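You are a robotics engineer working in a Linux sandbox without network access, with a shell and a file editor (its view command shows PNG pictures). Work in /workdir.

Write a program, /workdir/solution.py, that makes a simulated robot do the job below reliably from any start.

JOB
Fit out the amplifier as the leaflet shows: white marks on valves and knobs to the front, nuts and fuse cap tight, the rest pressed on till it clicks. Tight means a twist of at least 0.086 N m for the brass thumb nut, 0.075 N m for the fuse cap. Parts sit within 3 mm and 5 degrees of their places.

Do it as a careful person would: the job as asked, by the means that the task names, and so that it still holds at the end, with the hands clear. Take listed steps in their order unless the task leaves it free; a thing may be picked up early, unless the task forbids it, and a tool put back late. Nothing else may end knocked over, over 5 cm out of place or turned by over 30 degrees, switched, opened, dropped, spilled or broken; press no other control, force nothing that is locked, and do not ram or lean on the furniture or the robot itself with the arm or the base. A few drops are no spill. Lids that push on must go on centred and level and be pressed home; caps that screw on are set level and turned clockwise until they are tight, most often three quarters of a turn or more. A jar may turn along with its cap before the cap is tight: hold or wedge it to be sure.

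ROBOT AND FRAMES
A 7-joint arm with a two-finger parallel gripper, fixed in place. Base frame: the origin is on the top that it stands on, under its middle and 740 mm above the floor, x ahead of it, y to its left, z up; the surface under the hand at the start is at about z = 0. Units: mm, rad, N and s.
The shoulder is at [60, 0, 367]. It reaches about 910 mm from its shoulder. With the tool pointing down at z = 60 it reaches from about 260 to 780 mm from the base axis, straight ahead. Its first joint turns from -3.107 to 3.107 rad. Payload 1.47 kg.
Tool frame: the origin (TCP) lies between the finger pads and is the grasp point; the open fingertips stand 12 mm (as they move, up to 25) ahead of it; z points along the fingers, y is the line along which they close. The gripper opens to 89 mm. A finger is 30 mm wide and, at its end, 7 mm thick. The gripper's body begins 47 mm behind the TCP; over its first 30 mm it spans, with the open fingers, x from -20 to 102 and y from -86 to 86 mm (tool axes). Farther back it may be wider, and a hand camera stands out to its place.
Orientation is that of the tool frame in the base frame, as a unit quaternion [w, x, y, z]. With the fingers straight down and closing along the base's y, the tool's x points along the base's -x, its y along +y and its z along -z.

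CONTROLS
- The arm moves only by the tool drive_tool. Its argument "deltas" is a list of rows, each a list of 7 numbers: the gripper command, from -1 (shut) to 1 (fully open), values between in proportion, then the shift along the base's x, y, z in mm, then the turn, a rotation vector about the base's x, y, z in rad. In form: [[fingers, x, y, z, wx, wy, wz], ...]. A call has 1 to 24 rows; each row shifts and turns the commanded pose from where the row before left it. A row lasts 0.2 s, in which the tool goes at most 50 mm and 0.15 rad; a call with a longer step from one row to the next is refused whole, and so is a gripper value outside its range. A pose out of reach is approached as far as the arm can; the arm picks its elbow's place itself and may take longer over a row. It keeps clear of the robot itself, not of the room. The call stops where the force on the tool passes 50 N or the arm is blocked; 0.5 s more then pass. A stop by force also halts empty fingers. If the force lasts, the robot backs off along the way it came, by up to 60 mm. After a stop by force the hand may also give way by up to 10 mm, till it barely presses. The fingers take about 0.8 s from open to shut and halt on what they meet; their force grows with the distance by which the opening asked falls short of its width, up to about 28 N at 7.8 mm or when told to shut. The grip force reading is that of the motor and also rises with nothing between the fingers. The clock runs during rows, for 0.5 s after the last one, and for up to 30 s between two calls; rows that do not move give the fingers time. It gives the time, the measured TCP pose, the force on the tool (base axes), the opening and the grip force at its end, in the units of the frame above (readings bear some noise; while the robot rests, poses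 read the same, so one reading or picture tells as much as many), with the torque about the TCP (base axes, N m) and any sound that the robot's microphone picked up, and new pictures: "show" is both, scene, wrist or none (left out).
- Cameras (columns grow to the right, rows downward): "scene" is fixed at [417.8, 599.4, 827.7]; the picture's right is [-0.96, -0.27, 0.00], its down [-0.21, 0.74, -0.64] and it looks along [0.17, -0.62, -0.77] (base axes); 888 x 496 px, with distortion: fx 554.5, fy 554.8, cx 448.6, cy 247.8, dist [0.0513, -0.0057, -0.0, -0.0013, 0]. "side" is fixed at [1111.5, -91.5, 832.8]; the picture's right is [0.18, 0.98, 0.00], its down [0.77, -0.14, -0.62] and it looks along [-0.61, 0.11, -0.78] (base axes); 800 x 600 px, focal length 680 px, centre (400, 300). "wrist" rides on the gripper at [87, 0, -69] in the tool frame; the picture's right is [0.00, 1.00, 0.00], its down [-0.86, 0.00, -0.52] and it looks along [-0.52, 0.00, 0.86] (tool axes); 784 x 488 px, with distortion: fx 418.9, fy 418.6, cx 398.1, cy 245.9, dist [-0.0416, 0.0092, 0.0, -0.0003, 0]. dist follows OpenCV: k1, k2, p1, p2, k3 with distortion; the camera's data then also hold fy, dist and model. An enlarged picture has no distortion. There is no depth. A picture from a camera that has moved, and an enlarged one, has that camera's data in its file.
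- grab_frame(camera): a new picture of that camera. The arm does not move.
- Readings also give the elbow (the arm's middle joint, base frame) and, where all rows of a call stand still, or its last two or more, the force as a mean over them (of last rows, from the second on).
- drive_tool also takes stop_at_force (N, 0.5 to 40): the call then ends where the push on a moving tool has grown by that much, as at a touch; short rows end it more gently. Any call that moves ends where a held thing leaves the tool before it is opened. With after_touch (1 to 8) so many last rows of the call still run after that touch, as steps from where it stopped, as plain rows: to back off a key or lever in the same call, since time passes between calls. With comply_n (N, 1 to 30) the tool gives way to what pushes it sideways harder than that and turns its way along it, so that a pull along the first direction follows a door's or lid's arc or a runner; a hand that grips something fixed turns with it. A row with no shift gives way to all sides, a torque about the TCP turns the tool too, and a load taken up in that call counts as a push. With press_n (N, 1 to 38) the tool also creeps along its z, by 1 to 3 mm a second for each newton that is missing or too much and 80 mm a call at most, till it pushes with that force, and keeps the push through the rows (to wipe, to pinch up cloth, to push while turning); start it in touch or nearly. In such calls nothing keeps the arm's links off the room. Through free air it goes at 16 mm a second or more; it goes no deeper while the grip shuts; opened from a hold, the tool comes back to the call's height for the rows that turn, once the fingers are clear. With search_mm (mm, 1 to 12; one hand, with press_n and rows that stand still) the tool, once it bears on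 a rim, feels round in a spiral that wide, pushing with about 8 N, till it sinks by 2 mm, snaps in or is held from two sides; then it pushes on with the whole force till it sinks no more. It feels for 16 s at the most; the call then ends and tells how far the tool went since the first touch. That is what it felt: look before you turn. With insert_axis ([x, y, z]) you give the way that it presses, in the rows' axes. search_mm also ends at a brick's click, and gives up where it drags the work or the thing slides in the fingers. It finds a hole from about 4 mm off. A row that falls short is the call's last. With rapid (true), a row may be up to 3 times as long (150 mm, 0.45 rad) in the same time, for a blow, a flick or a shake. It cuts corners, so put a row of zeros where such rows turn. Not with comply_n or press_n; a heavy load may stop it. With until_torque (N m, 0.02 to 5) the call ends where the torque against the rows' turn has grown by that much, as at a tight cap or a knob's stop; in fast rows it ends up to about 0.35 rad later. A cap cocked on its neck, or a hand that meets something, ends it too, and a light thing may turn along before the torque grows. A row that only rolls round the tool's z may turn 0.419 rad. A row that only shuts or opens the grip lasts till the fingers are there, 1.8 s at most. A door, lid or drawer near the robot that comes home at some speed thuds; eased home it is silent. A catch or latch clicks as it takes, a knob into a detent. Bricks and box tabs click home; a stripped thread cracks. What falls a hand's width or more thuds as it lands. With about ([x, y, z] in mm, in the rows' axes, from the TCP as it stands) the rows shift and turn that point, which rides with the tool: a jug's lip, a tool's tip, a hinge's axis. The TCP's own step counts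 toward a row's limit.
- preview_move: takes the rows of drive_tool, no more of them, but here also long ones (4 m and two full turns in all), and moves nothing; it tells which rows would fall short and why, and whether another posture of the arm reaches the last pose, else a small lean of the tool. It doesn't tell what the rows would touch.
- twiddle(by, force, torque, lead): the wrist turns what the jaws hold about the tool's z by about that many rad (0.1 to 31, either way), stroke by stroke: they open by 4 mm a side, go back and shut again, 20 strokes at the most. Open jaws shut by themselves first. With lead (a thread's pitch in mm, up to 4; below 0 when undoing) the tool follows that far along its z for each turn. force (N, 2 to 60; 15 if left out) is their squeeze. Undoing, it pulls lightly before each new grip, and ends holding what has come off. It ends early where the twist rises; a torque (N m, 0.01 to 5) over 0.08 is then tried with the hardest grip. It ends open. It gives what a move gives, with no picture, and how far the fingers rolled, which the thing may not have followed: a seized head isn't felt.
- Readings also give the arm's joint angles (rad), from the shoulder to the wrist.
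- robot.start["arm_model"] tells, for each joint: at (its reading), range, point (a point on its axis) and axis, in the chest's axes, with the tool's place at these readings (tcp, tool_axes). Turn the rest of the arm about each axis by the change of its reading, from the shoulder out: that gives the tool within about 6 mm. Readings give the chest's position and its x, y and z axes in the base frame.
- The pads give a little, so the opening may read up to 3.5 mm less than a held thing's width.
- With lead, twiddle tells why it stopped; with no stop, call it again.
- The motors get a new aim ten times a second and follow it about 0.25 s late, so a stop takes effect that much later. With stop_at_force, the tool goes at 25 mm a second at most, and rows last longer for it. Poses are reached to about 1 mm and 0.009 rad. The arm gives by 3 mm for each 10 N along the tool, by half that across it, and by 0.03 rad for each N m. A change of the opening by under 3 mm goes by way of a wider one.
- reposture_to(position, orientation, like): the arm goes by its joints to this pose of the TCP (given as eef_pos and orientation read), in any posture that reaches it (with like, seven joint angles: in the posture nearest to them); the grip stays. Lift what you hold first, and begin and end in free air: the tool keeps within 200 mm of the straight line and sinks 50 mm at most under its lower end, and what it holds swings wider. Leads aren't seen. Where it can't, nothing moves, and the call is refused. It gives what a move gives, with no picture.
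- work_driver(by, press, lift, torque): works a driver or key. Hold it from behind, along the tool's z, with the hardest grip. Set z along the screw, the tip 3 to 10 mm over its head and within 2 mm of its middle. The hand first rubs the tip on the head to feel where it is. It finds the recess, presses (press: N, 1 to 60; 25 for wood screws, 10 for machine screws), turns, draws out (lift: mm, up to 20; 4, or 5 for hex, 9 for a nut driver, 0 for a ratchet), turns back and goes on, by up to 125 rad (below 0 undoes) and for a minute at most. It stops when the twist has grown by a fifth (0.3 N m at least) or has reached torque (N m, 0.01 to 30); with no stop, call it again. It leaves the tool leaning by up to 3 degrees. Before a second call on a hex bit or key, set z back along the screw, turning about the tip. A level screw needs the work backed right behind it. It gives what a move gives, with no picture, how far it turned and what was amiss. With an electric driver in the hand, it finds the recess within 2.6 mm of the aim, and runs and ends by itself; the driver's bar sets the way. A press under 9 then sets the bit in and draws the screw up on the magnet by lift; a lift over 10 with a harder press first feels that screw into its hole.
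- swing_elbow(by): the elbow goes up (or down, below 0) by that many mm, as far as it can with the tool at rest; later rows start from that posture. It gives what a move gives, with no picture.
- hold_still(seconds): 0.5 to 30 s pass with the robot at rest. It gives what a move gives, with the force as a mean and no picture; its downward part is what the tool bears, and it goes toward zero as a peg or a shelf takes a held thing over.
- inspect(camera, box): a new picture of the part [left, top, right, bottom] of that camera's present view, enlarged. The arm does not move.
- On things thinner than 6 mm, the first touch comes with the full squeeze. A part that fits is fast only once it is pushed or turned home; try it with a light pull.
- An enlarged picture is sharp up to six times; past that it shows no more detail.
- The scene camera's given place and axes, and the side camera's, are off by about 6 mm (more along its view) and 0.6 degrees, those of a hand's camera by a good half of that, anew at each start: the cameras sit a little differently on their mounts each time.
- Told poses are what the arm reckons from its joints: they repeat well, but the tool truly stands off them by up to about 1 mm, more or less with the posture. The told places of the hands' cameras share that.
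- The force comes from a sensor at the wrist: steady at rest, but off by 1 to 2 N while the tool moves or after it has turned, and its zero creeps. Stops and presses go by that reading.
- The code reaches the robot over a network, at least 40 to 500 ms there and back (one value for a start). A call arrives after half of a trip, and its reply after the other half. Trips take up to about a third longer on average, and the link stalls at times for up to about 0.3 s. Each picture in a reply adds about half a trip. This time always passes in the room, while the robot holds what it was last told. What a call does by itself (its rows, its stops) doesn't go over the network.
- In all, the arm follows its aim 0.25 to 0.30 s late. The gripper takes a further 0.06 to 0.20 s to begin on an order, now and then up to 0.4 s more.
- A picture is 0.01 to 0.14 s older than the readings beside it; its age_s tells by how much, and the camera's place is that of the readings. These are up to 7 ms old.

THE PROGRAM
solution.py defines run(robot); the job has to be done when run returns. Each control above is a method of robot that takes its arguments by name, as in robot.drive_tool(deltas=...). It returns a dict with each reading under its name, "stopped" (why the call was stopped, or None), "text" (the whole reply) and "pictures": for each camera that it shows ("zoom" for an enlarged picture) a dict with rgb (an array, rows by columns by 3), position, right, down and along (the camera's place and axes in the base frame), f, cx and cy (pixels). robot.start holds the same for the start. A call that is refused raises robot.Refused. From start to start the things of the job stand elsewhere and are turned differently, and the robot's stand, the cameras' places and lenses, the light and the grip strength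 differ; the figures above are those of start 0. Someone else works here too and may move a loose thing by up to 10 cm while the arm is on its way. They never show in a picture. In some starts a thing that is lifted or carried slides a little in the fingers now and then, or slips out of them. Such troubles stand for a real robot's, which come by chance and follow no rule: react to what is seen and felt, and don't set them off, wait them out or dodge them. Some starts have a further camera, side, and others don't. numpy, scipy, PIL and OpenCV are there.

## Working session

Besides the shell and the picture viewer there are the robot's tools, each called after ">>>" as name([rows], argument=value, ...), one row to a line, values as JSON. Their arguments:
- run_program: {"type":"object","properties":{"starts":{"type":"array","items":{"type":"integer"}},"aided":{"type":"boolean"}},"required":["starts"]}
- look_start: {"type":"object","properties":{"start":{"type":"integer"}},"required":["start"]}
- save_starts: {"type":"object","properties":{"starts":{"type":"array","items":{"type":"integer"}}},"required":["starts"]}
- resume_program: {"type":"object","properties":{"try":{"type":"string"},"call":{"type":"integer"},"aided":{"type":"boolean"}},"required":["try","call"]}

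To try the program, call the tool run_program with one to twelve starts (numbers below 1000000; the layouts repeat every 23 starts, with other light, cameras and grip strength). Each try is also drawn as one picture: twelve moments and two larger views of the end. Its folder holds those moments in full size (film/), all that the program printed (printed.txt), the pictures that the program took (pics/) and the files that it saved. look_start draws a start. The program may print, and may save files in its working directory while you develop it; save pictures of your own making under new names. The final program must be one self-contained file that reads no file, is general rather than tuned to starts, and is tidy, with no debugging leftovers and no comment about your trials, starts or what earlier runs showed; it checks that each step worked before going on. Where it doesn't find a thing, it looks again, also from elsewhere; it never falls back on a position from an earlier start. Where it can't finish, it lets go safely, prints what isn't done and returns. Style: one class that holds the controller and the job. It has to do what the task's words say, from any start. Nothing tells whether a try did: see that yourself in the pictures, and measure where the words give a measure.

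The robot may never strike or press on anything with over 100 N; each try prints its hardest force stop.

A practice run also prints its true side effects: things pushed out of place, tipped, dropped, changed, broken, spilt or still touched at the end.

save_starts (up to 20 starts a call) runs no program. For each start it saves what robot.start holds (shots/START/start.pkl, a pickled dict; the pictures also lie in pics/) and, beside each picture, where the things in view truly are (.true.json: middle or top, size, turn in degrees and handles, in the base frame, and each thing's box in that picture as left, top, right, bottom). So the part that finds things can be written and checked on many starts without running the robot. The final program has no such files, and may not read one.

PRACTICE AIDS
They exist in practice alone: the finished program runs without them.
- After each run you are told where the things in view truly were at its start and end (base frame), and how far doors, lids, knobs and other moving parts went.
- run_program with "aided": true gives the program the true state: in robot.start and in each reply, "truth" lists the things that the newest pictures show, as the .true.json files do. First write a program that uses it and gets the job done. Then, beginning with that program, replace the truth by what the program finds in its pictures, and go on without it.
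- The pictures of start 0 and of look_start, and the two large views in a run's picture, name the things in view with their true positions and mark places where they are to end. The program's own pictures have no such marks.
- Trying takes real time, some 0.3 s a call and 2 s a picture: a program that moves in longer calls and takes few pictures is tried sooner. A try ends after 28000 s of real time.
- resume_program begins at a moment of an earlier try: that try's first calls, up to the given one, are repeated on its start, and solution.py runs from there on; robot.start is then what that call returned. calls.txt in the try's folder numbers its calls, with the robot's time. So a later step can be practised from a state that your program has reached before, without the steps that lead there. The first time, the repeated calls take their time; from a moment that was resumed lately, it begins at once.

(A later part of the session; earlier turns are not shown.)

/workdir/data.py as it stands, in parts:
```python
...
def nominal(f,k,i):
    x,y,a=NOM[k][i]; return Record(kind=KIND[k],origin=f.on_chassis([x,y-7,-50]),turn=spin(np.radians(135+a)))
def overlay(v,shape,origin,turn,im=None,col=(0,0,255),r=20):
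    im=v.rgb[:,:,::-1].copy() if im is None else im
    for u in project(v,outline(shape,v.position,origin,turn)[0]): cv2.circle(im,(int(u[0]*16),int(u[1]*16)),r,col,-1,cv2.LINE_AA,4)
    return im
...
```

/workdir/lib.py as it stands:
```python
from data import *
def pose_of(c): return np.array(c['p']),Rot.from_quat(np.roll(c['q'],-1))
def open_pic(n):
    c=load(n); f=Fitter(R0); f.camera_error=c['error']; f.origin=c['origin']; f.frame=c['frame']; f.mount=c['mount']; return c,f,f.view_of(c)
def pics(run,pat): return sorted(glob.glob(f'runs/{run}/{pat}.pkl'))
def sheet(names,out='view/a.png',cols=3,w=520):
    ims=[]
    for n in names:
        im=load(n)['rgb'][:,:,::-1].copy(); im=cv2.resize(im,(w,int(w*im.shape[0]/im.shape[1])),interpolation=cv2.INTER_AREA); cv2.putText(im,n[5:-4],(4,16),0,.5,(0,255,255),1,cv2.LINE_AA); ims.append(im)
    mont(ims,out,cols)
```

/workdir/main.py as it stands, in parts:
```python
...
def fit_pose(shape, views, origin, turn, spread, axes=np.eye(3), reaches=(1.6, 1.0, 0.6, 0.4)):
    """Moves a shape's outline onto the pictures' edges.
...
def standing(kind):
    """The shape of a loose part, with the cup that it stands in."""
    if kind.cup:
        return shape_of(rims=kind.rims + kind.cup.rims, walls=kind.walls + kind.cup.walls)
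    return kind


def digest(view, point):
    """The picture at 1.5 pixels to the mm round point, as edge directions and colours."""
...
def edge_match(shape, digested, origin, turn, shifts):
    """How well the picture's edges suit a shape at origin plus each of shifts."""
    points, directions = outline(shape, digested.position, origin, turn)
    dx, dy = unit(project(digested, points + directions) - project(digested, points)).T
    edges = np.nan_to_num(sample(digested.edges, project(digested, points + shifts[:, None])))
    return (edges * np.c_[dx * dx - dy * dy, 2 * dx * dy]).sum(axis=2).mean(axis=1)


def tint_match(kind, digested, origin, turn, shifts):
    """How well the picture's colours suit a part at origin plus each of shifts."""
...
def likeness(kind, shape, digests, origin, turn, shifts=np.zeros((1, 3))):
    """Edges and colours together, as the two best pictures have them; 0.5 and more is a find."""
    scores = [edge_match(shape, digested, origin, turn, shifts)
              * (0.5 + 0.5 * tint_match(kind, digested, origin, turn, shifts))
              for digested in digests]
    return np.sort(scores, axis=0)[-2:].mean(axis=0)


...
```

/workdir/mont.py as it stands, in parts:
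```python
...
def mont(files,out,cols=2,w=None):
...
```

```bash
cd /workdir && awk '$1>=200 && $1<=286' runs/018_start22/trace.txt | cut -c1-260 | sed -e 's/drive_tool.*\[/[/' -e 's/ el \[[^]]*\]//' | head -90
```

```text
200 screw_on/align t 308.0 n 1 g -0.45 [ 0.09  0.31 -0.47  0.   -0.   -0.  ] {} p [442.2, -43.6, 140.6] F [0.0, 0.2, 0.2] M [-0.02, 0.0, 0.0] op 24.1 0.1 []
201 screw_on/align t 308.9 n 1 g -0.45 [-0.11 -0.19  0.13 -0.    0.    0.  ] {} p [442.2, -43.7, 140.7] F [-0.1, 0.2, 0.1] M [-0.03, -0.01, 0.0] op 24.1 0.1 []
202 screw_on t 310.0 n 1 g -0.66 [0. 0. 0. 0. 0. 0.] {} p [442.0, -44.1, 140.7] F [1.1, 1.8, 0.1] M [0.02, -0.04, 0.0] op 17.5 6.1 []
203 screw_on t 313.5 n 14 g -0.66 [ 0.   0.   0.   0.   0.  -5.2] {'until_torque': 0.05} p [442.1, -43.9, 140.3] F [0.6, 0.2, 0.0] M [0.0, 0.03, -0.01] op 17.2 4.5 []
204 screw_on t 314.8 n 1 g -0.45 [0. 0. 0. 0. 0. 0.] {} p [442.0, -43.9, 140.2] F [0.3, -0.2, 0.1] M [0.04, 0.04, 0.0] op 24.1 0.0 []
205 screw_on t 318.1 n 13 g -0.45 [0.  0.  0.  0.  0.  5.2] {} p [441.7, -43.7, 141.1] F [-0.1, 0.1, 0.0] M [-0.01, -0.02, 0.0] op 24.1 0.1 []
206 screw_on t 319.0 n 1 g -0.45 [ 0.28 -0.27 -0.9   0.   -0.   -0.  ] {} p [441.7, -44.9, 139.6] F [0.1, 0.1, 0.2] M [-0.02, 0.01, 0.0] op 24.1 0.1 []
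207 screw_on/align t 319.9 n 1 g -0.45 [ 0.14  0.46  0.3  -0.    0.    0.  ] {} p [442.2, -44.1, 140.6] F [0.1, 0.1, -0.1] M [-0.01, 0.01, 0.01] op 24.1 0.0 []
208 screw_on t 320.9 n 1 g -0.66 [0. 0. 0. 0. 0. 0.] {} p [442.0, -44.2, 140.4] F [-0.2, -0.4, 0.1] M [0.0, 0.03, 0.0] op 17.5 6.0 []
209 screw_on t 324.5 n 14 g -0.66 [ 0.   0.   0.   0.   0.  -5.2] {'until_torque': 0.05} p [442.1, -44.1, 139.7] F [0.1, 0.4, 0.1] M [-0.01, -0.02, -0.01] op 17.2 4.6 ['stopped in row 14: the torque grew by the amou
210 screw_on t 325.8 n 1 g -0.45 [0. 0. 0. 0. 0. 0.] {} p [442.1, -44.1, 139.7] F [0.1, 0.4, -0.1] M [-0.06, 0.01, -0.01] op 24.1 0.1 []
211 screw_on t 329.1 n 13 g -0.45 [0.   0.   0.   0.   0.   4.86] {} p [441.6, -44.4, 139.7] F [0.0, -0.1, -0.1] M [0.01, 0.01, -0.02] op 24.1 0.0 []
212 screw_on t 330.0 n 1 g -0.45 [ 0.38  0.43 -0.12  0.01  0.   -0.  ] {} p [442.5, -43.7, 139.9] F [0.1, 0.2, -0.1] M [-0.03, 0.01, -0.01] op 24.1 0.1 []
213 screw_on/align t 330.9 n 1 g -0.45 [-0.26 -0.14 -0.16  0.   -0.   -0.  ] {} p [442.3, -43.6, 139.8] F [0.1, 0.1, 0.0] M [-0.03, 0.0, -0.01] op 24.1 0.1 []
214 screw_on/align t 331.8 n 1 g -0.45 [-0.16 -0.19 -0.11  0.   -0.    0.  ] {} p [441.9, -43.9, 139.5] F [0.1, 0.0, 0.1] M [0.0, 0.01, -0.01] op 24.1 0.2 []
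215 screw_on t 333.1 n 1 g -1.00 [0. 0. 0. 0. 0. 0.] {} p [441.8, -44.0, 139.5] F [-0.2, -0.1, 0.1] M [0.05, -0.05, 0.0] op 17.5 22.9 []
216 screw_on/tighten t 334.0 n 1 g -1.00 [ 0.    0.    0.    0.    0.   -0.05] {} p [441.8, -44.0, 139.5] F [0.1, 0.1, 0.9] M [-0.05, 0.05, 0.0] op 17.5 22.8 []
217 screw_on/tighten t 334.9 n 1 g -1.00 [ 0.    0.    0.    0.    0.   -0.05] {} p [441.8, -44.0, 139.5] F [0.2, 0.0, 0.1] M [-0.05, 0.0, 0.01] op 17.5 22.8 []
218 screw_on/tighten t 335.9 n 1 g -1.00 [ 0.    0.    0.    0.    0.   -0.05] {} p [441.8, -44.0, 139.5] F [0.0, -0.1, 0.1] M [-0.04, -0.02, 0.0] op 17.5 22.8 []
219 screw_on/tighten t 336.8 n 1 g -1.00 [ 0.    0.    0.    0.    0.   -0.05] {} p [441.9, -44.0, 139.5] F [0.0, 0.2, 0.3] M [-0.05, -0.02, 0.0] op 17.5 22.7 []
220 screw_on/tighten t 337.7 n 1 g -1.00 [ 0.    0.    0.    0.    0.   -0.05] {} p [441.9, -44.0, 139.5] F [0.0, 0.7, 0.0] M [-0.06, -0.03, -0.01] op 17.5 23.3 []
221 screw_on/tighten t 338.6 n 1 g -1.00 [ 0.    0.    0.    0.    0.   -0.05] {} p [441.9, -43.9, 139.5] F [0.3, 0.8, 0.0] M [-0.03, -0.01, -0.03] op 17.5 22.9 []
222 screw_on/tighten t 339.5 n 1 g -1.00 [ 0.    0.    0.    0.    0.   -0.05] {} p [441.8, -44.0, 139.5] F [0.0, 0.6, 0.0] M [-0.05, -0.06, 0.0] op 17.5 22.8 []
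223 screw_on/tighten t 340.4 n 1 g -1.00 [ 0.    0.    0.    0.    0.   -0.05] {} p [441.9, -43.8, 139.5] F [-0.4, 0.5, 0.5] M [-0.09, -0.06, 0.0] op 17.5 22.8 []
224 screw_on t 341.9 n 1 g -0.45 [0. 0. 0. 0. 0. 0.] {} p [442.1, -43.8, 139.4] F [-0.2, 0.5, 0.1] M [-0.08, -0.03, -0.01] op 24.1 0.0 []
225 screw_on t 342.8 n 1 g -0.45 [0.  0.  0.  0.  0.  0.4] {} p [441.4, -44.0, 139.2] F [-0.2, 0.2, 0.1] M [-0.04, -0.03, 0.0] op 24.1 0.0 []
226 screw_on t 343.7 n 1 g -0.45 [ 0.58  0.03  0.33 -0.01 -0.   -0.  ] {} p [442.4, -44.0, 139.3] F [-0.2, 0.1, 0.0] M [-0.01, -0.03, 0.0] op 24.1 0.1 []
227 screw_on/align t 344.6 n 1 g -0.45 [-0.21  0.01  0.11 -0.    0.    0.  ] {} p [442.4, -43.9, 139.3] F [-0.1, 0.1, 0.0] M [-0.02, -0.03, 0.0] op 24.1 0.1 []
228 screw_on/align t 345.5 n 1 g -0.45 [-0.21 -0.04  0.11 -0.    0.    0.  ] {} p [443.1, -43.7, 140.5] F [0.0, 0.1, 0.1] M [-0.02, -0.01, 0.0] op 24.1 0.0 []
229 screw_on/align t 346.4 n 1 g -0.45 [-0.56 -0.14 -0.49  0.   -0.    0.  ] {} p [441.4, -43.6, 139.1] F [0.0, 0.5, -0.2] M [-0.05, -0.03, 0.0] op 24.1 0.0 []
230 screw_on/align t 347.3 n 1 g -0.45 [ 0.29 -0.19  0.21 -0.   -0.   -0.  ] {} p [441.6, -44.1, 139.6] F [-0.1, 0.1, 0.1] M [-0.02, -0.03, 0.0] op 24.1 0.1 []
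231 screw_on/align t 348.2 n 1 g -0.45 [ 0.19  0.06 -0.04  0.   -0.   -0.  ] {} p [441.5, -44.1, 139.6] F [0.0, 0.0, 0.0] M [-0.01, -0.01, 0.0] op 24.1 0.0 []
232 screw_on t 349.2 n 1 g -0.66 [0. 0. 0. 0. 0. 0.] {} p [442.2, -43.9, 139.5] F [1.1, 0.0, 0.1] M [0.01, -0.07, -0.01] op 18.2 5.6 []
233 screw_on t 354.1 n 21 g -0.66 [ 0.   0.   0.   0.   0.  -5.2] {'until_torque': 0.05} p [442.1, -43.7, 139.4] F [0.2, 0.3, 0.2] M [0.03, 0.01, -0.01] op 17.2 4.8 []
234 screw_on t 355.2 n 1 g -0.45 [0. 0. 0. 0. 0. 0.] {} p [442.1, -43.7, 139.3] F [0.0, -0.2, -0.1] M [0.04, 0.0, 0.0] op 24.1 0.0 []
235 screw_on t 358.8 n 13 g -0.45 [0.  0.  0.  0.  0.  5.2] {} p [442.0, -44.1, 139.2] F [0.1, 0.0, 0.0] M [0.0, 0.01, 0.0] op 24.1 0.0 []
236 screw_on t 359.6 n 1 g -0.45 [-0.02  0.13 -0.33 -0.    0.   -0.  ] {} p [442.4, -43.7, 139.1] F [0.3, -0.1, 0.1] M [-0.01, 0.02, -0.02] op 24.1 0.1 []
237 screw_on/align t 360.5 n 1 g -0.45 [-0.21 -0.14 -0.12  0.   -0.    0.  ] {} p [441.4, -44.6, 139.0] F [0.0, 0.1, -0.1] M [-0.02, 0.01, 0.0] op 24.1 0.1 []
238 screw_on/align t 361.4 n 1 g -0.45 [ 0.29  0.31 -0.07  0.   -0.    0.  ] {} p [442.2, -43.4, 139.0] F [0.1, 0.0, 0.0] M [-0.01, 0.01, 0.0] op 24.1 0.1 []
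239 screw_on/align t 362.3 n 1 g -0.45 [-0.11 -0.29 -0.07  0.   -0.   -0.  ] {} p [442.1, -43.6, 138.9] F [0.2, 0.0, 0.0] M [0.01, 0.03, 0.01] op 24.1 0.0 []
240 screw_on t 363.4 n 1 g -0.66 [0. 0. 0. 0. 0. 0.] {} p [441.9, -43.8, 138.9] F [0.0, 0.0, 0.0] M [-0.01, 0.0, 0.0] op 17.5 5.8 []
241 screw_on t 369.3 n 21 g -0.66 [ 0.   0.   0.   0.   0.  -5.2] {'until_torque': 0.05} p [442.0, -43.8, 138.8] F [0.0, -0.1, 0.1] M [0.03, 0.01, -0.03] op 18.2 5.9 ['stopped in row 21: the torque grew by the amoun
242 screw_on t 370.4 n 1 g -0.45 [0. 0. 0. 0. 0. 0.] {} p [442.0, -43.8, 138.7] F [0.0, -0.1, 0.1] M [0.01, 0.0, 0.0] op 24.8 0.1 []
243 screw_on t 373.7 n 13 g -0.45 [0.   0.   0.   0.   0.   5.06] {} p [442.0, -43.5, 138.7] F [0.0, 0.0, 0.0] M [0.0, 0.0, -0.01] op 24.8 0.0 []
244 screw_on t 374.6 n 1 g -0.45 [-0.02 -0.47  0.13  0.01 -0.   -0.  ] {} p [442.2, -43.8, 138.9] F [0.0, -0.1, 0.1] M [0.01, 0.0, 0.0] op 24.8 0.1 []
245 screw_on t 375.9 n 1 g -1.00 [0. 0. 0. 0. 0. 0.] {} p [442.1, -44.2, 138.7] F [0.1, 0.2, 0.0] M [0.05, -0.04, 0.01] op 18.2 22.9 []
246 screw_on/tighten t 376.8 n 1 g -1.00 [ 0.    0.    0.    0.    0.   -0.05] {} p [442.2, -44.1, 138.6] F [-0.9, 0.2, 0.7] M [0.03, -0.06, 0.05] op 18.2 22.9 []
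247 screw_on/tighten t 377.7 n 1 g -1.00 [ 0.    0.    0.    0.    0.   -0.05] {} p [442.2, -44.2, 138.6] F [0.0, 0.6, 0.2] M [-0.03, 0.0, 0.04] op 18.2 23.4 []
248 screw_on/tighten t 378.6 n 1 g -1.00 [ 0.    0.    0.    0.    0.   -0.05] {} p [442.2, -44.2, 138.6] F [-0.2, 0.2, 0.0] M [-0.03, 0.0, 0.08] op 18.2 22.7 []
249 screw_on/tighten t 379.5 n 1 g -1.00 [ 0.    0.    0.    0.    0.   -0.05] {} p [442.2, -44.2, 138.6] F [-0.2, 0.2, 0.4] M [-0.08, 0.04, 0.08] op 18.2 22.7 []
250 screw_on/tighten t 380.4 n 1 g -1.00 [ 0.    0.    0.    0.    0.   -0.05] {} p [442.1, -44.1, 138.6] F [-0.1, 0.0, 0.0] M [-0.03, -0.01, 0.05] op 18.2 22.6 []
251 screw_on/tighten t 381.3 n 1 g -1.00 [ 0.    0.    0.    0.    0.   -0.05] {} p [442.1, -44.0, 138.5] F [-0.1, 0.1, 0.1] M [-0.06, 0.0, 0.05] op 18.2 22.7 []
252 screw_on/tighten t 382.2 n 1 g -1.00 [ 0.    0.    0.    0.    0.   -0.05] {} p [442.1, -44.1, 138.5] F [-0.5, 0.1, 0.1] M [0.0, -0.02, -0.02] op 17.5 23.1 []
253 screw_on/tighten t 383.1 n 1 g -1.00 [ 0.    0.    0.    0.    0.   -0.05] {} p [442.1, -44.1, 138.5] F [0.1, 0.4, 0.1] M [-0.02, -0.01, -0.01] op 17.5 23.0 []
254 screw_on t 384.1 n 1 g -0.45 [0. 0. 0. 0. 0. 0.] {} p [442.1, -44.1, 138.5] F [-0.2, 0.3, 0.0] M [-0.05, -0.02, -0.01] op 24.8 0.0 []
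255 screw_on t 385.1 n 1 g -0.45 [0.  0.  0.  0.  0.  0.4] {} p [441.8, -44.7, 138.3] F [0.0, -0.1, 0.0] M [0.02, 0.01, 0.0] op 24.8 0.0 []
256 screw_on t 386.0 n 1 g -0.45 [ 0.18  0.73  0.53 -0.   -0.   -0.  ] {} p [441.9, -43.2, 139.3] F [-0.1, -0.2, 0.0] M [0.03, -0.02, -0.01] op 24.8 0.0 []
257 screw_on/align t 386.9 n 1 g -0.45 [ 0.04 -0.39 -0.23  0.    0.    0.  ] {} p [442.0, -43.3, 139.3] F [0.0, -0.1, 0.2] M [0.01, 0.0, -0.01] op 24.8 0.1 []
258 screw_on/align t 387.8 n 1 g -0.45 [-0.01 -0.34 -0.23  0.    0.    0.  ] {} p [442.6, -45.0, 139.4] F [0.1, -0.1, 0.2] M [0.01, 0.02, 0.0] op 24.8 0.0 []
259 screw_on/align t 388.9 n 1 g -0.45 [-0.31  0.51 -0.28 -0.   -0.    0.  ] {} p [441.7, -43.7, 139.0] F [0.4, -0.1, 0.2] M [0.02, 0.05, 0.01] op 24.8 0.0 []
260 screw_on t 391.0 n 1 g -0.66 [0. 0. 0. 0. 0. 0.] {} p [441.7, -43.9, 139.2] F [0.7, -0.1, 0.0] M [0.02, -0.02, 0.02] op 17.5 6.3 []
261 screw_on t 396.6 n 21 g -0.66 [ 0.   0.   0.   0.   0.  -5.2] {'until_torque': 0.05} p [442.2, -43.8, 139.9] F [0.3, -0.6, 0.4] M [0.01, 0.0, 0.0] op 18.2 6.7 []
262 screw_on t 398.6 n 1 g -0.45 [0. 0. 0. 0. 0. 0.] {} p [442.3, -43.9, 138.6] F [0.1, -0.2, 0.0] M [0.03, 0.0, 0.0] op 24.4 0.1 []
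263 screw_on t 402.1 n 14 g -0.45 [0.  0.  0.  0.  0.  5.2] {} p [441.6, -43.4, 138.4] F [0.1, 0.0, 0.0] M [0.0, 0.01, -0.01] op 24.4 0.2 []
264 screw_on t 402.9 n 1 g -0.45 [ 0.38 -0.57  0.43  0.   -0.   -0.01] {} p [442.7, -44.2, 139.7] F [0.1, 0.1, 0.0] M [-0.02, 0.01, -0.01] op 24.4 0.0 []
265 screw_on/align t 403.9 n 1 g -0.45 [-0.36  0.11 -0.43  0.   -0.   -0.  ] {} p [442.5, -44.1, 139.5] F [0.1, 0.1, 0.0] M [-0.02, 0.01, -0.01] op 24.4 0.1 []
266 screw_on/align t 404.8 n 1 g -0.45 [-0.26  0.06 -0.33  0.   -0.   -0.  ] {} p [441.3, -44.1, 138.1] F [-0.2, 0.3, 0.0] M [-0.03, -0.02, 0.0] op 24.4 0.0 []
267 screw_on/align t 405.7 n 1 g -0.45 [ 0.34  0.06  0.37 -0.   -0.    0.  ] {} p [441.6, -43.8, 139.5] F [0.0, 0.1, 0.0] M [-0.01, 0.0, -0.01] op 24.4 0.1 []
268 screw_on/align t 406.6 n 1 g -0.45 [ 0.19 -0.09 -0.33  0.   -0.    0.  ] {} p [442.3, -44.3, 138.0] F [0.0, 0.0, 0.1] M [-0.01, -0.01, -0.01] op 24.4 0.1 []
269 screw_on/align t 407.5 n 1 g -0.45 [-0.16  0.16  0.42 -0.   -0.    0.  ] {} p [441.7, -43.8, 139.3] F [0.1, 0.0, -0.1] M [-0.01, 0.0, -0.01] op 24.4 0.0 []
270 screw_on t 408.6 n 1 g -0.66 [0. 0. 0. 0. 0. 0.] {} p [441.7, -43.7, 139.2] F [0.3, 0.4, 0.0] M [0.0, -0.01, 0.0] op 17.5 4.4 []
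271 screw_on t 414.6 n 21 g -0.66 [ 0.   0.   0.   0.   0.  -5.2] {'until_torque': 0.05} p [441.8, -43.9, 138.4] F [0.2, -0.2, 0.2] M [0.05, -0.02, -0.01] op 18.2 6.1 []
272 screw_on t 415.7 n 1 g -0.45 [0. 0. 0. 0. 0. 0.] {} p [441.8, -43.9, 138.3] F [0.0, -0.3, 0.0] M [0.05, 0.01, 0.01] op 24.4 0.1 []
273 screw_on t 419.0 n 13 g -0.45 [0.  0.  0.  0.  0.  5.2] {} p [442.0, -43.7, 139.1] F [-0.2, 0.0, 0.1] M [0.0, -0.04, -0.01] op 24.4 0.1 []
274 screw_on t 419.9 n 1 g -0.45 [-0.02 -0.27 -0.27 -0.    0.01 -0.  ] {} p [441.8, -44.6, 139.2] F [-0.1, -0.1, 0.0] M [0.02, -0.02, 0.0] op 24.4 0.1 []
275 screw_on/align t 420.9 n 1 g -0.45 [ 0.09  0.31 -0.18 -0.   -0.   -0.  ] {} p [441.5, -43.6, 138.9] F [-0.2, 0.0, -0.1] M [0.0, -0.02, 0.0] op 24.4 0.0 []
276 screw_on/align t 421.8 n 1 g -0.45 [ 0.24 -0.19 -0.03 -0.    0.   -0.  ] {} p [442.4, -44.3, 138.7] F [-0.1, 0.1, 0.0] M [-0.01, -0.01, 0.0] op 24.4 0.1 []
277 screw_on/align t 422.7 n 1 g -0.45 [-0.21  0.16  0.07 -0.    0.   -0.  ] {} p [442.2, -44.4, 138.6] F [0.0, 0.0, 0.1] M [0.0, 0.0, 0.01] op 24.4 0.1 []
278 screw_on/align t 423.6 n 1 g -0.45 [-0.11  0.21  0.12  0.   -0.    0.  ] {} p [441.3, -43.8, 138.3] F [0.0, 0.0, 0.1] M [0.0, 0.0, 0.01] op 24.4 0.0 []
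279 screw_on/align t 424.5 n 1 g -0.45 [ 0.34 -0.09  0.27  0.   -0.   -0.  ] {} p [442.3, -44.5, 138.7] F [0.0, 0.0, 0.1] M [0.0, 0.0, 0.0] op 24.4 0.2 []
280 screw_on t 425.8 n 1 g -0.66 [0. 0. 0. 0. 0. 0.] {} p [442.2, -44.4, 138.5] F [0.2, 0.4, 0.1] M [0.01, 0.01, 0.02] op 17.5 3.7 []
281 screw_on t 431.1 n 21 g -0.66 [ 0.   0.   0.   0.   0.  -5.2] {'until_torque': 0.05} p [442.2, -44.0, 138.7] F [-0.4, -0.1, 0.6] M [0.02, 0.04, 0.04] op 18.2 7.2 []
282  t 432.2 n 1 g -0.36 [0. 0. 0. 0. 0. 0.] {} p [442.2, -44.1, 138.7] F [0.0, -0.2, 0.0] M [0.03, 0.01, 0.01] op 28.4 0.2 []
283  t 434.1 n 6 g -0.36 [ 0.  0. 60.  0.  0.  0.] {} p [441.9, -44.1, 199.5] F [0.1, -0.2, -0.1] M [0.03, 0.01, 0.0] op 28.4 0.1 []
284 scan/travel t 439.6 n 24 g 1.00 [-94.83 234.17  79.74  -0.05  -0.03   3.3 ] {} p [346.1, 191.5, 278.1] F [-0.4, 1.6, -0.3] M [-0.24, -0.05, -0.05] op 88.8 0.2 []
286 scan/travel t 441.4 n 4 g 1.00 [ 59.18 -91.49   0.37  -0.     0.    -0.31] {} p [404.9, 99.4, 279.0] F [-0.4, 1.7, -0.3] M [-0.27, -0.06, -0.05] op 88.8 0.1 []
```

```bash
cd /workdir && grep -l twiddle runs/*/calls.txt; grep -h -A3 twiddle runs/*/calls.txt | head -20; cat > tw.py <<'E'
import re,sys
for fn in sys.argv[1:]:
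    print(fn); out=[]
    for l in open(fn):
        if 'screw_on' not in l: continue
        M=eval(re.search(r' M (\[.*?\])',l).group(1)); op,gf=re.search(r' op (\S+) (\S+)',l).groups()
        if '/tighten' in l: out.append('%d%s'%(round(M[2]*100),{'17.2':'_','17.5':'','17.9':'"','18.2':'^'}.get(op,'('+op+')')))
        elif 'torque grew' in l: out.append('[stop %s %d]'%(re.search(r'row (\d+)',l).group(1),round(M[2]*100)))
        elif 'until_torque' in l: out.append('.')
        elif ' g -1.00' in l: out.append('G%s'%gf)
        if 'CRACK' in l.upper(): out.append('CRACK')
    print('  ',' '.join(out))
E
python3 tw.py runs/017*/trace.txt runs/018*/trace.txt
```

```text
runs/009_start0/calls.txt
runs/010_start0/calls.txt
runs/011_start0/calls.txt
runs/012_start0/calls.txt
runs/013_start0/calls.txt
47 109.9 s twiddle
48 110.0 s grab_frame
49 110.3 s inspect
50 159.9 s twiddle
51 160.1 s inspect
52 206.2 s twiddle
53 206.4 s inspect
54 210.6 s drive_tool
55 212.3 s drive_tool
--
47 109.9 s twiddle
48 110.0 s grab_frame
49 110.3 s inspect
50 159.9 s twiddle
51 160.1 s inspect
52 206.2 s twiddle
53 206.4 s inspect
54 207.8 s drive_tool
55 212.2 s reposture_to
--
runs/017_start0/trace.txt
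   . . . . . . . [stop 13 -2] G27.5 3(17.7) 1(17.1) 6(17.1) 10(17.1) 5(17.1) 7(17.1) 12(17.1) 13(17.1) 13(17.1) 19(17.1) . . . . . . . [stop 21 0] G27.2 5(18.0) 7(18.0) 14(18.0) 10(18.0) 16(18.0) 12(18.0) . . . . . . . . . . . . [stop 4 -7] G28.1 4(21.3) 11(21.3) 12(21.3) 13(21.3) 11(21.3) 16(21.3) 32(21.6)
runs/018_start1/trace.txt
   . . . . . . [stop 4 1] G26.1 1(18.0) 1(18.0) 0(18.0) 0(18.0) 0(18.0) 0(18.0) 1(18.0) 1(18.0) . [stop 7 0] G26.4 6(17.3) 8(17.3) 5(17.3) 6(17.3) 10(17.3) 9(17.3) 10(17.3) 16(17.3) 11(17.3) 15(17.3) 20(17.3) . . . . . . [stop 4 2] G25.8 1(18.0) 2(18.0) 2(18.0) 1(18.0) -1(18.0) 2(18.0) -1(18.0) -1(18.0) . [stop 5 0] G25.8 5(18.0) 6(18.0) 4(18.0) 4(17.6) 4(17.6) -1(17.6) 6(17.3) 8(17.3) 6(17.3) 9(17.3) 10(17.3) 11(17.3) 10(17.3) 16(17.3) 16(17.3)
runs/018_start18/trace.txt
   . . . . . . . [stop 10 -7] G27.6 5(17.7) 5(17.1) 9(17.1) 8(17.1) 10(17.1) 7(17.1) 9(17.1) 11(17.1) 14(17.1) 13(17.1) 13(17.1) 16(17.1) 19(17.7) . . . . . . . [stop 14 -3] G28.1 5(17.7) 13(17.7) 15(17.7)
runs/018_start2/trace.txt
   . . . . . . . [stop 12 -2] G24.7 4_ 2_ 4_ 7_ 10_ 10_ 11_ 14_ 12_ 15_ 19(17.6) . . . . . . . [stop 11 -2] G25.0 4(18.1) 5(18.1) 6(18.1) 6(18.1) 4(18.1) 3(17.6) 0(17.6) -1_ [stop 3 0] G24.7 8(17.6) 10(17.6) 10(17.6) 13(18.1) 9(18.1) 8(18.1) 9(18.1) 7(18.1) 3(17.6) 0(17.6) -5(17.6) [stop 2 -1] G24.9 16_ 14_
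runs/018_start22/trace.txt
   . [stop 14 0] G22.9 1 2 1_ 0_ 1_ 0_ 0_ 1_ . . . . . [stop 10 -2] G22.8 -1_ 4_ 5_ 7_ 5_ 9_ 14_ 15_ . . . . . [stop 14 -1] G22.9 0 1 0 0 -1 -3 0 0 . [stop 21 -3] G22.9 5^ 4^ 8^ 8^ 5^ 5^ -2 -1 . . .
runs/018_start3/trace.txt
   . . . . . . . [stop 10 -6] G28.1 3_ 4_ 6_ 8_ 2_ 12_ 13_ 10_ 11_ 13_ 11_ 15_ . . . . . . . [stop 14 0] G27.6 6(18.0) 6(18.0) 6(18.0) 11(18.0) 16(18.0) 8(18.0) 5(18.0) 10(18.0) 6(18.0) 4(17.6) 2(17.6) 0_ 10_ 15_ 15_
runs/018_start4/trace.txt
   [stop 11 2] . . . . . . . [stop 3 -3] G25.9 5(18.0) 4(18.0) 7(18.0) 6(18.0) 8(18.0) 16(18.0) 11(18.0) 14(18.0) 7(18.0) 6(18.0) 4(17.7) 2(17.7) 3_ 12_ 16_
runs/018_start5/trace.txt
   . . . . . . . [stop 13 -3] G28.3 5(17.6) 2(17.6) -1(17.6) 3_ 5_ 7_ 11_ 10_ 9_ 14_ 11_ 13(17.6) 14(17.6) 11(17.6) 10(17.6) 11(18.0) 13(18.0) 10(18.0) 5(18.0) 0(18.0) 0(17.6) -2(17.6) [stop 2 3] G28.0 19(17.6) 12(17.6) . . . . . . . [stop 11 -1] G27.6 7(18.0) 8(18.0) 7(18.0) 11(18.0) 10(18.0) 5(18.0) 8(18.0) 5(17.6) 2(17.6) 0(17.6) [stop 21 -1] G28.0 13_ 12_ 14_ 20(17.6)
runs/018_start6/trace.txt
   . . . . . . . [stop 11 -2] G27.6 11(17.8) 8(17.8) 7 5 -2 8(17.1) 10(17.1) 10(17.1) 12(17.1) 15(17.1) . . . . . . . [stop 18 -2] G28.1 15 9 14 17
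```

```bash
cd /workdir && cat > t20.py <<'E'
from lib import *
ims=[]
for n in pics('018_start1','06[012]_lv_sight')+pics('017_start0','*_lv_sight')[:3]:
    c,f,v=open_pic(n); p=nominal(f,'lv',0); sh=standing(p.kind); d=[digest(v,p.origin)]
    o,t,s=fit_pose(sh,[v],p.origin,p.turn,[1.5,1.5,0,0,0,0]); p.origin=o
    z=np.zeros((1,3))
    print(n,likeness(p.kind,sh,d,o,t),edge_match(sh,d[0],o,t,z),tint_match(p.kind,d[0],o,t,z),s,c['p'])
    ims.append(cv2.resize(overlay(v,sh,o,t),(520,324)))
mont(ims,'view/a.png',3)
E
python3 t20.py
```

```text
runs/018_start1/060_lv_sight.pkl [0.58] [0.68] [0.71] 0.820314 [687.9, -197.7, 155.4]
runs/018_start1/061_lv_sight.pkl [0.56] [0.64] [0.75] 0.84622836 [687.3, -199.1, 156.0]
runs/018_start1/062_lv_sight.pkl [0.39] [0.57] [0.36] 0.7769888 [687.2, -199.0, 83.1]
runs/017_start0/057_lv_sight.pkl [0.61] [0.7] [0.73] 0.8182136 [687.1, -199.0, 155.1]
runs/017_start0/058_lv_sight.pkl [0.6] [0.68] [0.76] 0.8202451 [686.9, -197.5, 154.8]
runs/017_start0/059_lv_sight.pkl [0.45] [0.58] [0.56] 0.7452596 [686.4, -199.2, 82.8]
```

View /workdir/view/a.png

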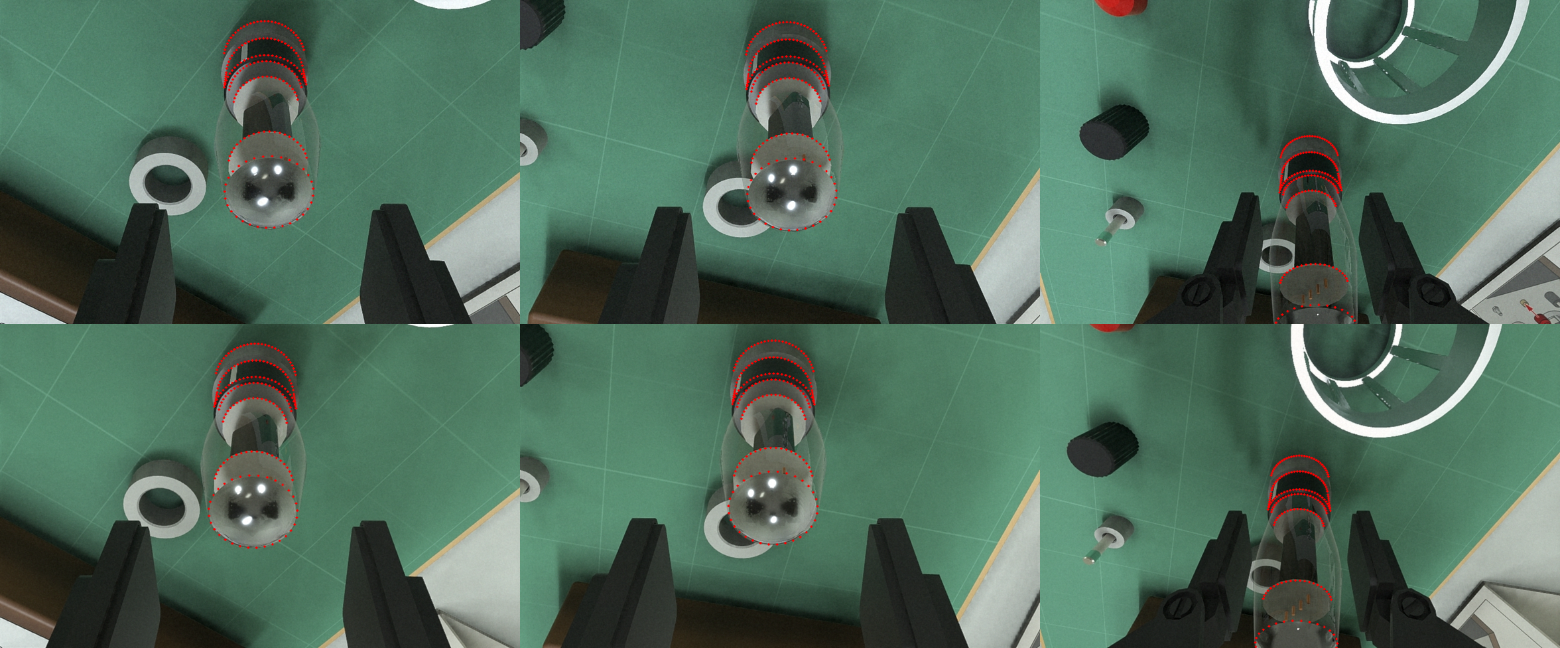

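```bash
cd /workdir && awk '$1>=70 && $1<=76' runs/018_start4/trace.txt | cut -c1-330; grep -n "slip\|left\|stopped" runs/018_start4/log.txt | head; cat > t21.py <<'E'
from lib import *
sheet(pics('018_start4','*_nut_scan')[:3]+pics('018_start6','*_x_scan')[3:6],cols=3)
for s in (4,6,22,1):
  N=pics(f'018_start{s}','*_x_scan')[:6]
  for side,NN in ((1,N[:3]),(0,N[3:])):
    V=[open_pic(n) for n in NN]; f=V[0][1]; V=[v[2] for v in V]
    for k in ('sv','lv','sk','fu'):
        i=side if k in('sv','lv') else 0
        if k=='sk' and not side or k=='fu' and side: continue
        p=nominal(f,k,i); sh=standing(p.kind); D=[digest(v,p.origin) for v in V]; z=np.zeros((1,3))
        o,t,_=fit_pose(sh,V,p.origin,p.turn,[2,2,0,0,0,0],reaches=(3,2,1.3))
        print(s,side,k,'edge',np.array([edge_match(sh,d,o,t,z)[0] for d in D]),'tint',np.array([tint_match(p.kind,d,o,t,z)[0] for d in D]),likeness(p.kind,sh,D,o,t))
E
python3 t21.py
```

```text
71 hover/travel t 114.4 n 1 g -1.00 [0.  0.  9.6 0.  0.  0. ] {} p [638.9, -278.9, 72.0] F [-0.1, -0.1, -0.3] M [0.01, -0.02, 0.0] op 17.2 25.6 el [310.0, -93.1, 498.0] drive_tool q7 -0.979 []
72 hover/travel t 118.0 n 14 g -1.00 [-167.19  204.06   89.18    0.     -0.      1.92] {} p [471.6, -75.1, 161.0] F [0.4, -0.9, 0.0] M [0.14, 0.01, 0.0] op 0.0 20.5 el [145.9, -24.9, 651.1] drive_tool q7 -2.494 []
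73  t 119.4 n 1 g -0.77 [0. 0. 0. 0. 0. 0.] {} p [471.7, -75.1, 161.1] F [0.4, -1.0, 0.2] M [0.15, 0.01, 0.0] op 10.0 0.1 el [146.1, -26.0, 651.0] drive_tool q7 -2.492 []
74  t 121.4 n 6 g -0.77 [ 0.  0. 60.  0.  0.  0.] {} p [471.6, -75.0, 221.4] F [0.6, -0.7, 0.1] M [0.11, 0.04, -0.01] op 10.0 0.0 el [108.1, -8.1, 660.9] drive_tool q7 -2.538 []
75 scan/travel t 126.8 n 23 g 1.00 [129.94 -89.9   66.41   0.34  -0.2   -2.65] {} p [600.8, -164.6, 287.3] F [0.0, -0.1, 0.4] M [-0.03, 0.01, -0.01] op 88.4 0.1 el [137.1, -23.1, 653.9] drive_tool q7 -0.003 []
15:the brass thumb nut slipped out of the fingers
4 1 sv edge [0.49 0.6  0.54] tint [0.85 1.   0.98] [0.56]
4 1 lv edge [0.64 0.69 0.56] tint [1.   0.99 0.99] [0.66]
4 1 sk edge [0.62 0.61 0.77] tint [0.94 0.94 0.51] [0.59]
4 0 sv edge [0.68 0.67 0.52] tint [0.39 0.99 0.66] [0.57]
4 0 lv edge [0.66 0.75 0.66] tint [1. 1. 1.] [0.71]
4 0 fu edge [0.55 0.56 0.72] tint [1. 1. 1.] [0.64]
6 1 sv edge [0.42 0.55 0.51] tint [0.76 0.96 0.91] [0.52]
6 1 lv edge [0.59 0.63 0.5 ] tint [1.   0.97 0.97] [0.6]
6 1 sk edge [0.5  0.58 0.75] tint [0.94 0.93 0.07] [0.52]
6 0 sv edge [0.61 0.64 0.45] tint [0.   0.95 0.25] [0.46]
6 0 lv edge [0.62 0.76 0.6 ] tint [1. 1. 1.] [0.69]
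6 0 fu edge [0.57 0.53 0.74] tint [1. 1. 1.] [0.66]
22 1 sv edge [0.48 0.6  0.53] tint [0.85 0.94 0.95] [0.55]
22 1 lv edge [0.64 0.68 0.55] tint [1.   0.99 0.99] [0.66]
22 1 sk edge [0.63 0.62 0.75] tint [0.94 0.92 0.36] [0.6]
22 0 sv edge [0.65 0.7  0.48] tint [0.07 0.99 0.78] [0.56]
22 0 lv edge [0.67 0.78 0.65] tint [1. 1. 1.] [0.73]
22 0 fu edge [0.55 0.55 0.74] tint [1. 1. 1.] [0.64]
1 1 sv edge [0.53 0.61 0.58] tint [0.96 1.   1.  ] [0.6]
1 1 lv edge [0.68 0.68 0.57] tint [1.   0.99 0.98] [0.68]
1 1 sk edge [0.64 0.64 0.8 ] tint [0.94 0.96 0.37] [0.62]
1 0 sv edge [0.67 0.71 0.53] tint [0.38 1.   0.77] [0.59]
1 0 lv edge [0.72 0.8  0.7 ] tint [1. 1. 1.] [0.76]
1 0 fu edge [0.6  0.56 0.78] tint [1. 1. 1.] [0.69]
```

View /workdir/view/a.png

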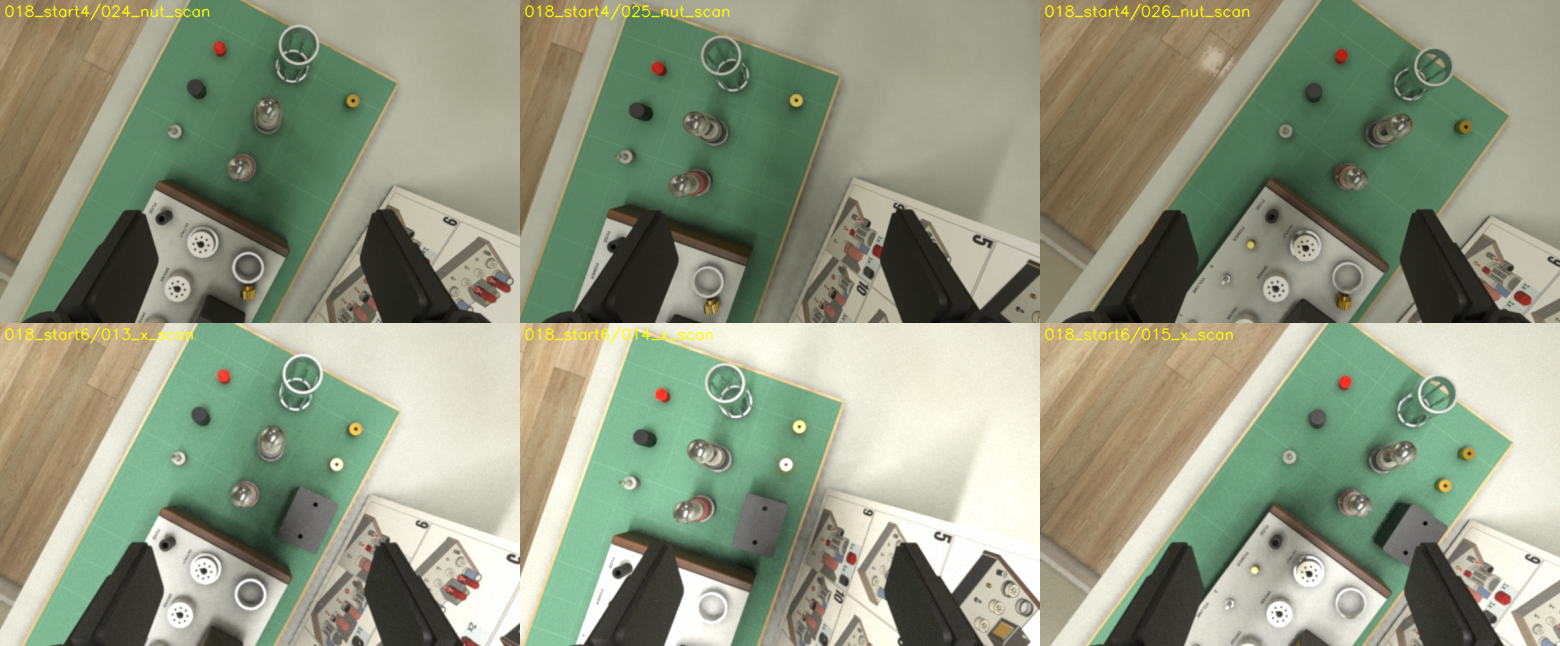

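```bash
cd /workdir && awk '$1>=46 && $1<=56' runs/018_start22/trace.txt | cut -c1-330| sed -e 's/drive_tool.*\[/[/' -e 's/ el \[[^]]*\]//'; grep -h -A3 "== transformer" runs/018*/log.txt | grep -c hold; grep -h "lower" runs/018*/log.txt | awk '{printf "%s ", $2}'; echo; awk '$1>=312 && $1<=321' runs/018_start2/trace.txt | cut -c1-330| sed -e 's/drive_tool.*\[/[/' -e 's/ el \[[^]]*\]//'; grep -A9 "capacitor \[90" runs/018_start2/log.txt
```

```text
46 hover t 77.2 n 1 g -1.00 [-0.41  0.24 -2.85 -0.    0.    0.  ] {} p [457.3, -59.4, 154.2] F [-0.1, 0.1, -1.2] M [0.0, -0.01, 0.0] op 70.0 22.9 []
47 insert/align t 78.1 n 1 g -1.00 [-0.09  0.25 -1.8  -0.    0.    0.  ] {} p [457.1, -59.5, 153.5] F [0.1, 0.0, -0.9] M [0.01, 0.01, -0.01] op 70.0 22.9 []
48 insert/align t 79.0 n 1 g -1.00 [ 0.01  0.3  -0.45  0.   -0.    0.  ] {} p [457.0, -59.4, 153.0] F [0.1, -0.1, -1.0] M [0.01, 0.02, 0.0] op 70.0 22.8 []
49 insert/align t 79.9 n 1 g -1.00 [ 0.06  0.25 -0.2   0.   -0.    0.  ] {} p [457.5, -58.4, 152.0] F [-0.2, 0.1, -1.1] M [-0.02, -0.03, 0.0] op 70.0 23.0 []
50 insert/align t 80.8 n 1 g -1.00 [-0.19 -0.25  0.3  -0.    0.   -0.  ] {} p [456.6, -59.3, 152.7] F [-0.1, 0.0, -1.3] M [0.0, 0.0, 0.0] op 70.0 23.0 []
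51 insert/align t 81.8 n 1 g -1.00 [ 0.26  0.2  -0.05  0.   -0.    0.  ] {} p [457.5, -58.2, 152.3] F [-0.1, -0.1, -1.2] M [0.02, -0.01, 0.0] op 70.0 23.0 []
52 insert/lower t 83.6 n 24 g -1.00 [ -0.13  -0.24 -35.01   0.    -0.     0.  ] {'stop_at_force': 4} p [457.1, -58.9, 146.1] F [-0.4, -0.6, -1.2] M [-0.02, 0.02, -0.02] op 70.0 23.4 ["stopped in row 6: the force on the tool changed by as much as was asked; the commanded pose now lies
53 release t 84.7 n 1 g 0.76 [0. 0. 0. 0. 0. 0.] {} p [457.7, -58.4, 147.0] F [-0.1, 0.1, -0.1] M [-0.01, -0.01, 0.0] op 78.5 0.0 []
54 check_seat t 86.4 n 5 g 0.76 [ 0.  0. 34.  0.  0.  0.] {} p [457.3, -58.8, 180.8] F [0.1, 0.1, 0.0] M [-0.03, 0.01, 0.0] op 78.5 0.2 []
56 take/approach/travel t 89.8 n 11 g -0.32 [ 183.83 -221.24 -107.62   -0.      0.     -0.35] {} p [640.9, -279.1, 73.3] F [0.0, 0.5, 0.0] M [-0.07, 0.0, 0.0] op 30.4 0.1 []
13
0.2 5.1 5.2 7.0 6.1 1.3 0.2 0.2 5.3 5.1 7.2 6.1 0.0 -0.1 0.0 5.0 5.2 6.5 8.9 -0.8 0.2 40.5 4.9 4.7 -0.1 5.2 5.1 6.4 6.1 -0.1 0.2 -0.1 4.8 -0.2 4.8 4.7 6.9 6.5 0.3 0.5 0.2 5.0 5.2 6.2 6.2 0.2 
312 hover/travel t 528.5 n 1 g -1.00 [ 0.03 -0.08 -7.05 -0.    0.    0.  ] {} p [393.4, 4.6, 126.1] F [0.1, 0.1, -0.6] M [-0.02, 0.01, 0.0] op 29.6 25.1 []
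314 hover t 530.2 n 1 g -1.00 [-0.01 -0.5  -3.01 -0.    0.    0.  ] {} p [393.7, 4.7, 123.0] F [0.3, 0.0, -0.5] M [0.0, 0.04, 0.0] op 29.6 24.6 []
315 insert/align t 531.3 n 1 g -1.00 [-0.17 -0.24 -1.95 -0.    0.    0.  ] {} p [393.3, 4.8, 120.8] F [0.2, 0.2, -0.5] M [-0.04, 0.04, 0.0] op 29.6 25.4 []
316 insert/lower t 533.1 n 12 g -1.00 [  0.03  -0.29 -17.05   0.    -0.     0.  ] {'stop_at_force': 4} p [393.6, 4.7, 117.0] F [0.2, 0.4, -0.5] M [0.0, -0.03, 0.0] op 29.6 24.9 ["stopped in row 5: the force on the tool changed by as much as was asked; the commanded pose now lies on th
317 insert t 542.2 n 2 g -1.00 [0. 0. 0. 0. 0. 0.] {'press_n': 8, 'search_mm': 3, 'insert_axis': [0, 0, -1]} p [393.8, 4.2, 110.4] F [-0.5, 0.1, -0.2] M [-0.06, -0.04, -0.04] op 29.6 24.8 [0.3, -0.6, -3.4]', 'stopped in row 2: it sank and bears a
318 press_home t 544.0 n 6 g -1.00 [ 0.    0.   -7.71  0.    0.    0.  ] {'stop_at_force': 8} p [393.8, 4.2, 110.0] F [0.0, 0.0, -1.1] M [0.03, 0.02, 0.04] op 29.6 24.7 ["stopped in row 4: the force on the tool changed by as much as was asked; the commanded pose now lies on the row's 
319 press_home t 546.2 n 7 g -1.00 [ 0.    0.   -9.71  0.    0.    0.  ] {'stop_at_force': 16} p [394.0, 4.4, 108.1] F [-0.3, 0.4, 0.2] M [-0.03, -0.03, 0.04] op 29.6 25.0 ['heard: snap', "stopped in row 7: the force on the tool changed by as much as was asked; the commanded pose now 
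320 release t 547.7 n 1 g -0.15 [0. 0. 0. 0. 0. 0.] {} p [394.0, 4.4, 108.1] F [0.1, -0.1, 0.0] M [0.01, 0.01, 0.0] op 37.2 0.0 []
321 check_seat t 549.6 n 5 g -0.15 [ 0.  0. 38.  0.  0.  0.] {} p [394.1, 5.0, 146.1] F [0.0, 0.0, -0.1] M [0.01, -0.01, -0.01] op 37.2 0.1 []
[296 t503] == capacitor [90. 62.  0.]
   grasp [275.16  87.69 -50.  ] turn 0.0 yaw 75 lean 0 cost 2
   hold [-0.51 -0.01 46.47] tilt [-59.96   0.17   0.21] op 29.6 fit 0.87180895 true-est [-0.19 -0.27 -0.17] yaw -0.0
   hold [-0.11 -0.32 46.47] tilt [-59.96   0.13   0.05] op 29.6 fit 0.8569221 true-est [-0.58  0.43 -0.37] yaw 0.0
   lower 8.9 xy [0.22 0.25] [0.2, 0.4, -0.5]
      # 317 t 542.2 the tool went since the first touch: [0.3, -0.6, -3.4]
      # 317 t 542.2 stopped in row 2: it sank and bears again, or is held from two sides; the commanded pose is now the measured one
      # 319 t 546.2 heard: snap
   pressed [0.36 0.54 0.01] [-0.3, 0.4, 0.2]
[322 t550]   seat (array([ 0.24, -0.23,  0.11]), 0.0, np.float32(0.7952928), np.float32(0.8817786)) ([393.0, 4.0, 86.0], 105.0)
```

```bash
cd /workdir && grep -h -B1 -A3 twiddle runs/009_start0/calls.txt | head -5; grep -i -h "twiddle\|rolled\|twist" runs/009_start0/printed.txt runs/009_start0/*.txt | cut -c1-300 | head; grep -h "true-est" runs/018*/log.txt | sed -e 's/.*true-est//' | tr -d '[]' | awk '{n++; for(i=1;i<=3;i++){s[i]+=$i; q[i]+=$i*$i; if($i>m[i])m[i]=$i; if($i<l[i])l[i]=$i}} END{for(i=1;i<=3;i++) print s[i]/n, sqrt(q[i]/n-(s[i]/n)^2), l[i], m[i]; print n}'; nproc; free -g | head -2; df -h /workdir | tail -1; du -sh runs
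```

```text
46 61.7 s drive_tool
47 109.9 s twiddle
48 110.0 s grab_frame
49 110.3 s inspect
50 159.9 s twiddle
tw t 109.9 A [-21.78  69.72 139.4 ] F [-0.28  0.14 -0.2 ] M [ 0.03 -0.04  0.04] op 26.4 0.1 ['mean force: [0.14, -0.15, -0.3]', 'fingers rolled: 12.497', 'strokes: 5']
tw t 159.9 A [-21.92  69.3  137.5 ] F [-0.28 -0.   -0.2 ] M [ 0.04 -0.04  0.03] op 26.4 0.0 ['mean force: [0.11, -0.15, -0.21]', 'fingers rolled: 12.497', 'strokes: 5']
tw t 206.2 A [-21.71  69.37 134.5 ] F [-0.07  0.35 -0.4 ] M [-0.01 -0.01  0.02] op 26.7 0.0 ['mean force: [-0.05, -0.26, -0.37]', 'fingers rolled: 9.582', 'strokes: 5', 'stopped: the twist at the wrist rose to the torque asked for']
47 109.9 s twiddle
50 159.9 s twiddle
52 206.2 s twiddle
tw t 109.9 A [-21.78  69.72 139.4 ] F [-0.28  0.14 -0.2 ] M [ 0.03 -0.04  0.04] op 26.4 0.1 ['mean force: [0.14, -0.15, -0.3]', 'fingers rolled: 12.497', 'strokes: 5']
tw t 159.9 A [-21.92  69.3  137.5 ] F [-0.28 -0.   -0.2 ] M [ 0.04 -0.04  0.03] op 26.4 0.0 ['mean force: [0.11, -0.15, -0.21]', 'fingers rolled: 12.497', 'strokes: 5']
tw t 206.2 A [-21.71  69.37 134.5 ] F [-0.07  0.35 -0.4 ] M [-0.01 -0.01  0.02] op 26.7 0.0 ['mean force: [-0.05, -0.26, -0.37]', 'fingers rolled: 9.582', 'strokes: 5', 'stopped: the twist at the wrist rose to the torque asked for']
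0.203011 0.645295 -1. 1.92
-0.169032 0.589864 -1.74 1.21
-0.731935 0.468482 -1.92 0.25
93
2
               total        used        free      shared  buff/cache   available
Mem:               3           0           3           0           0           3
/dev/vda        252G  3.1G   79G   4% /
1.5G	runs
```

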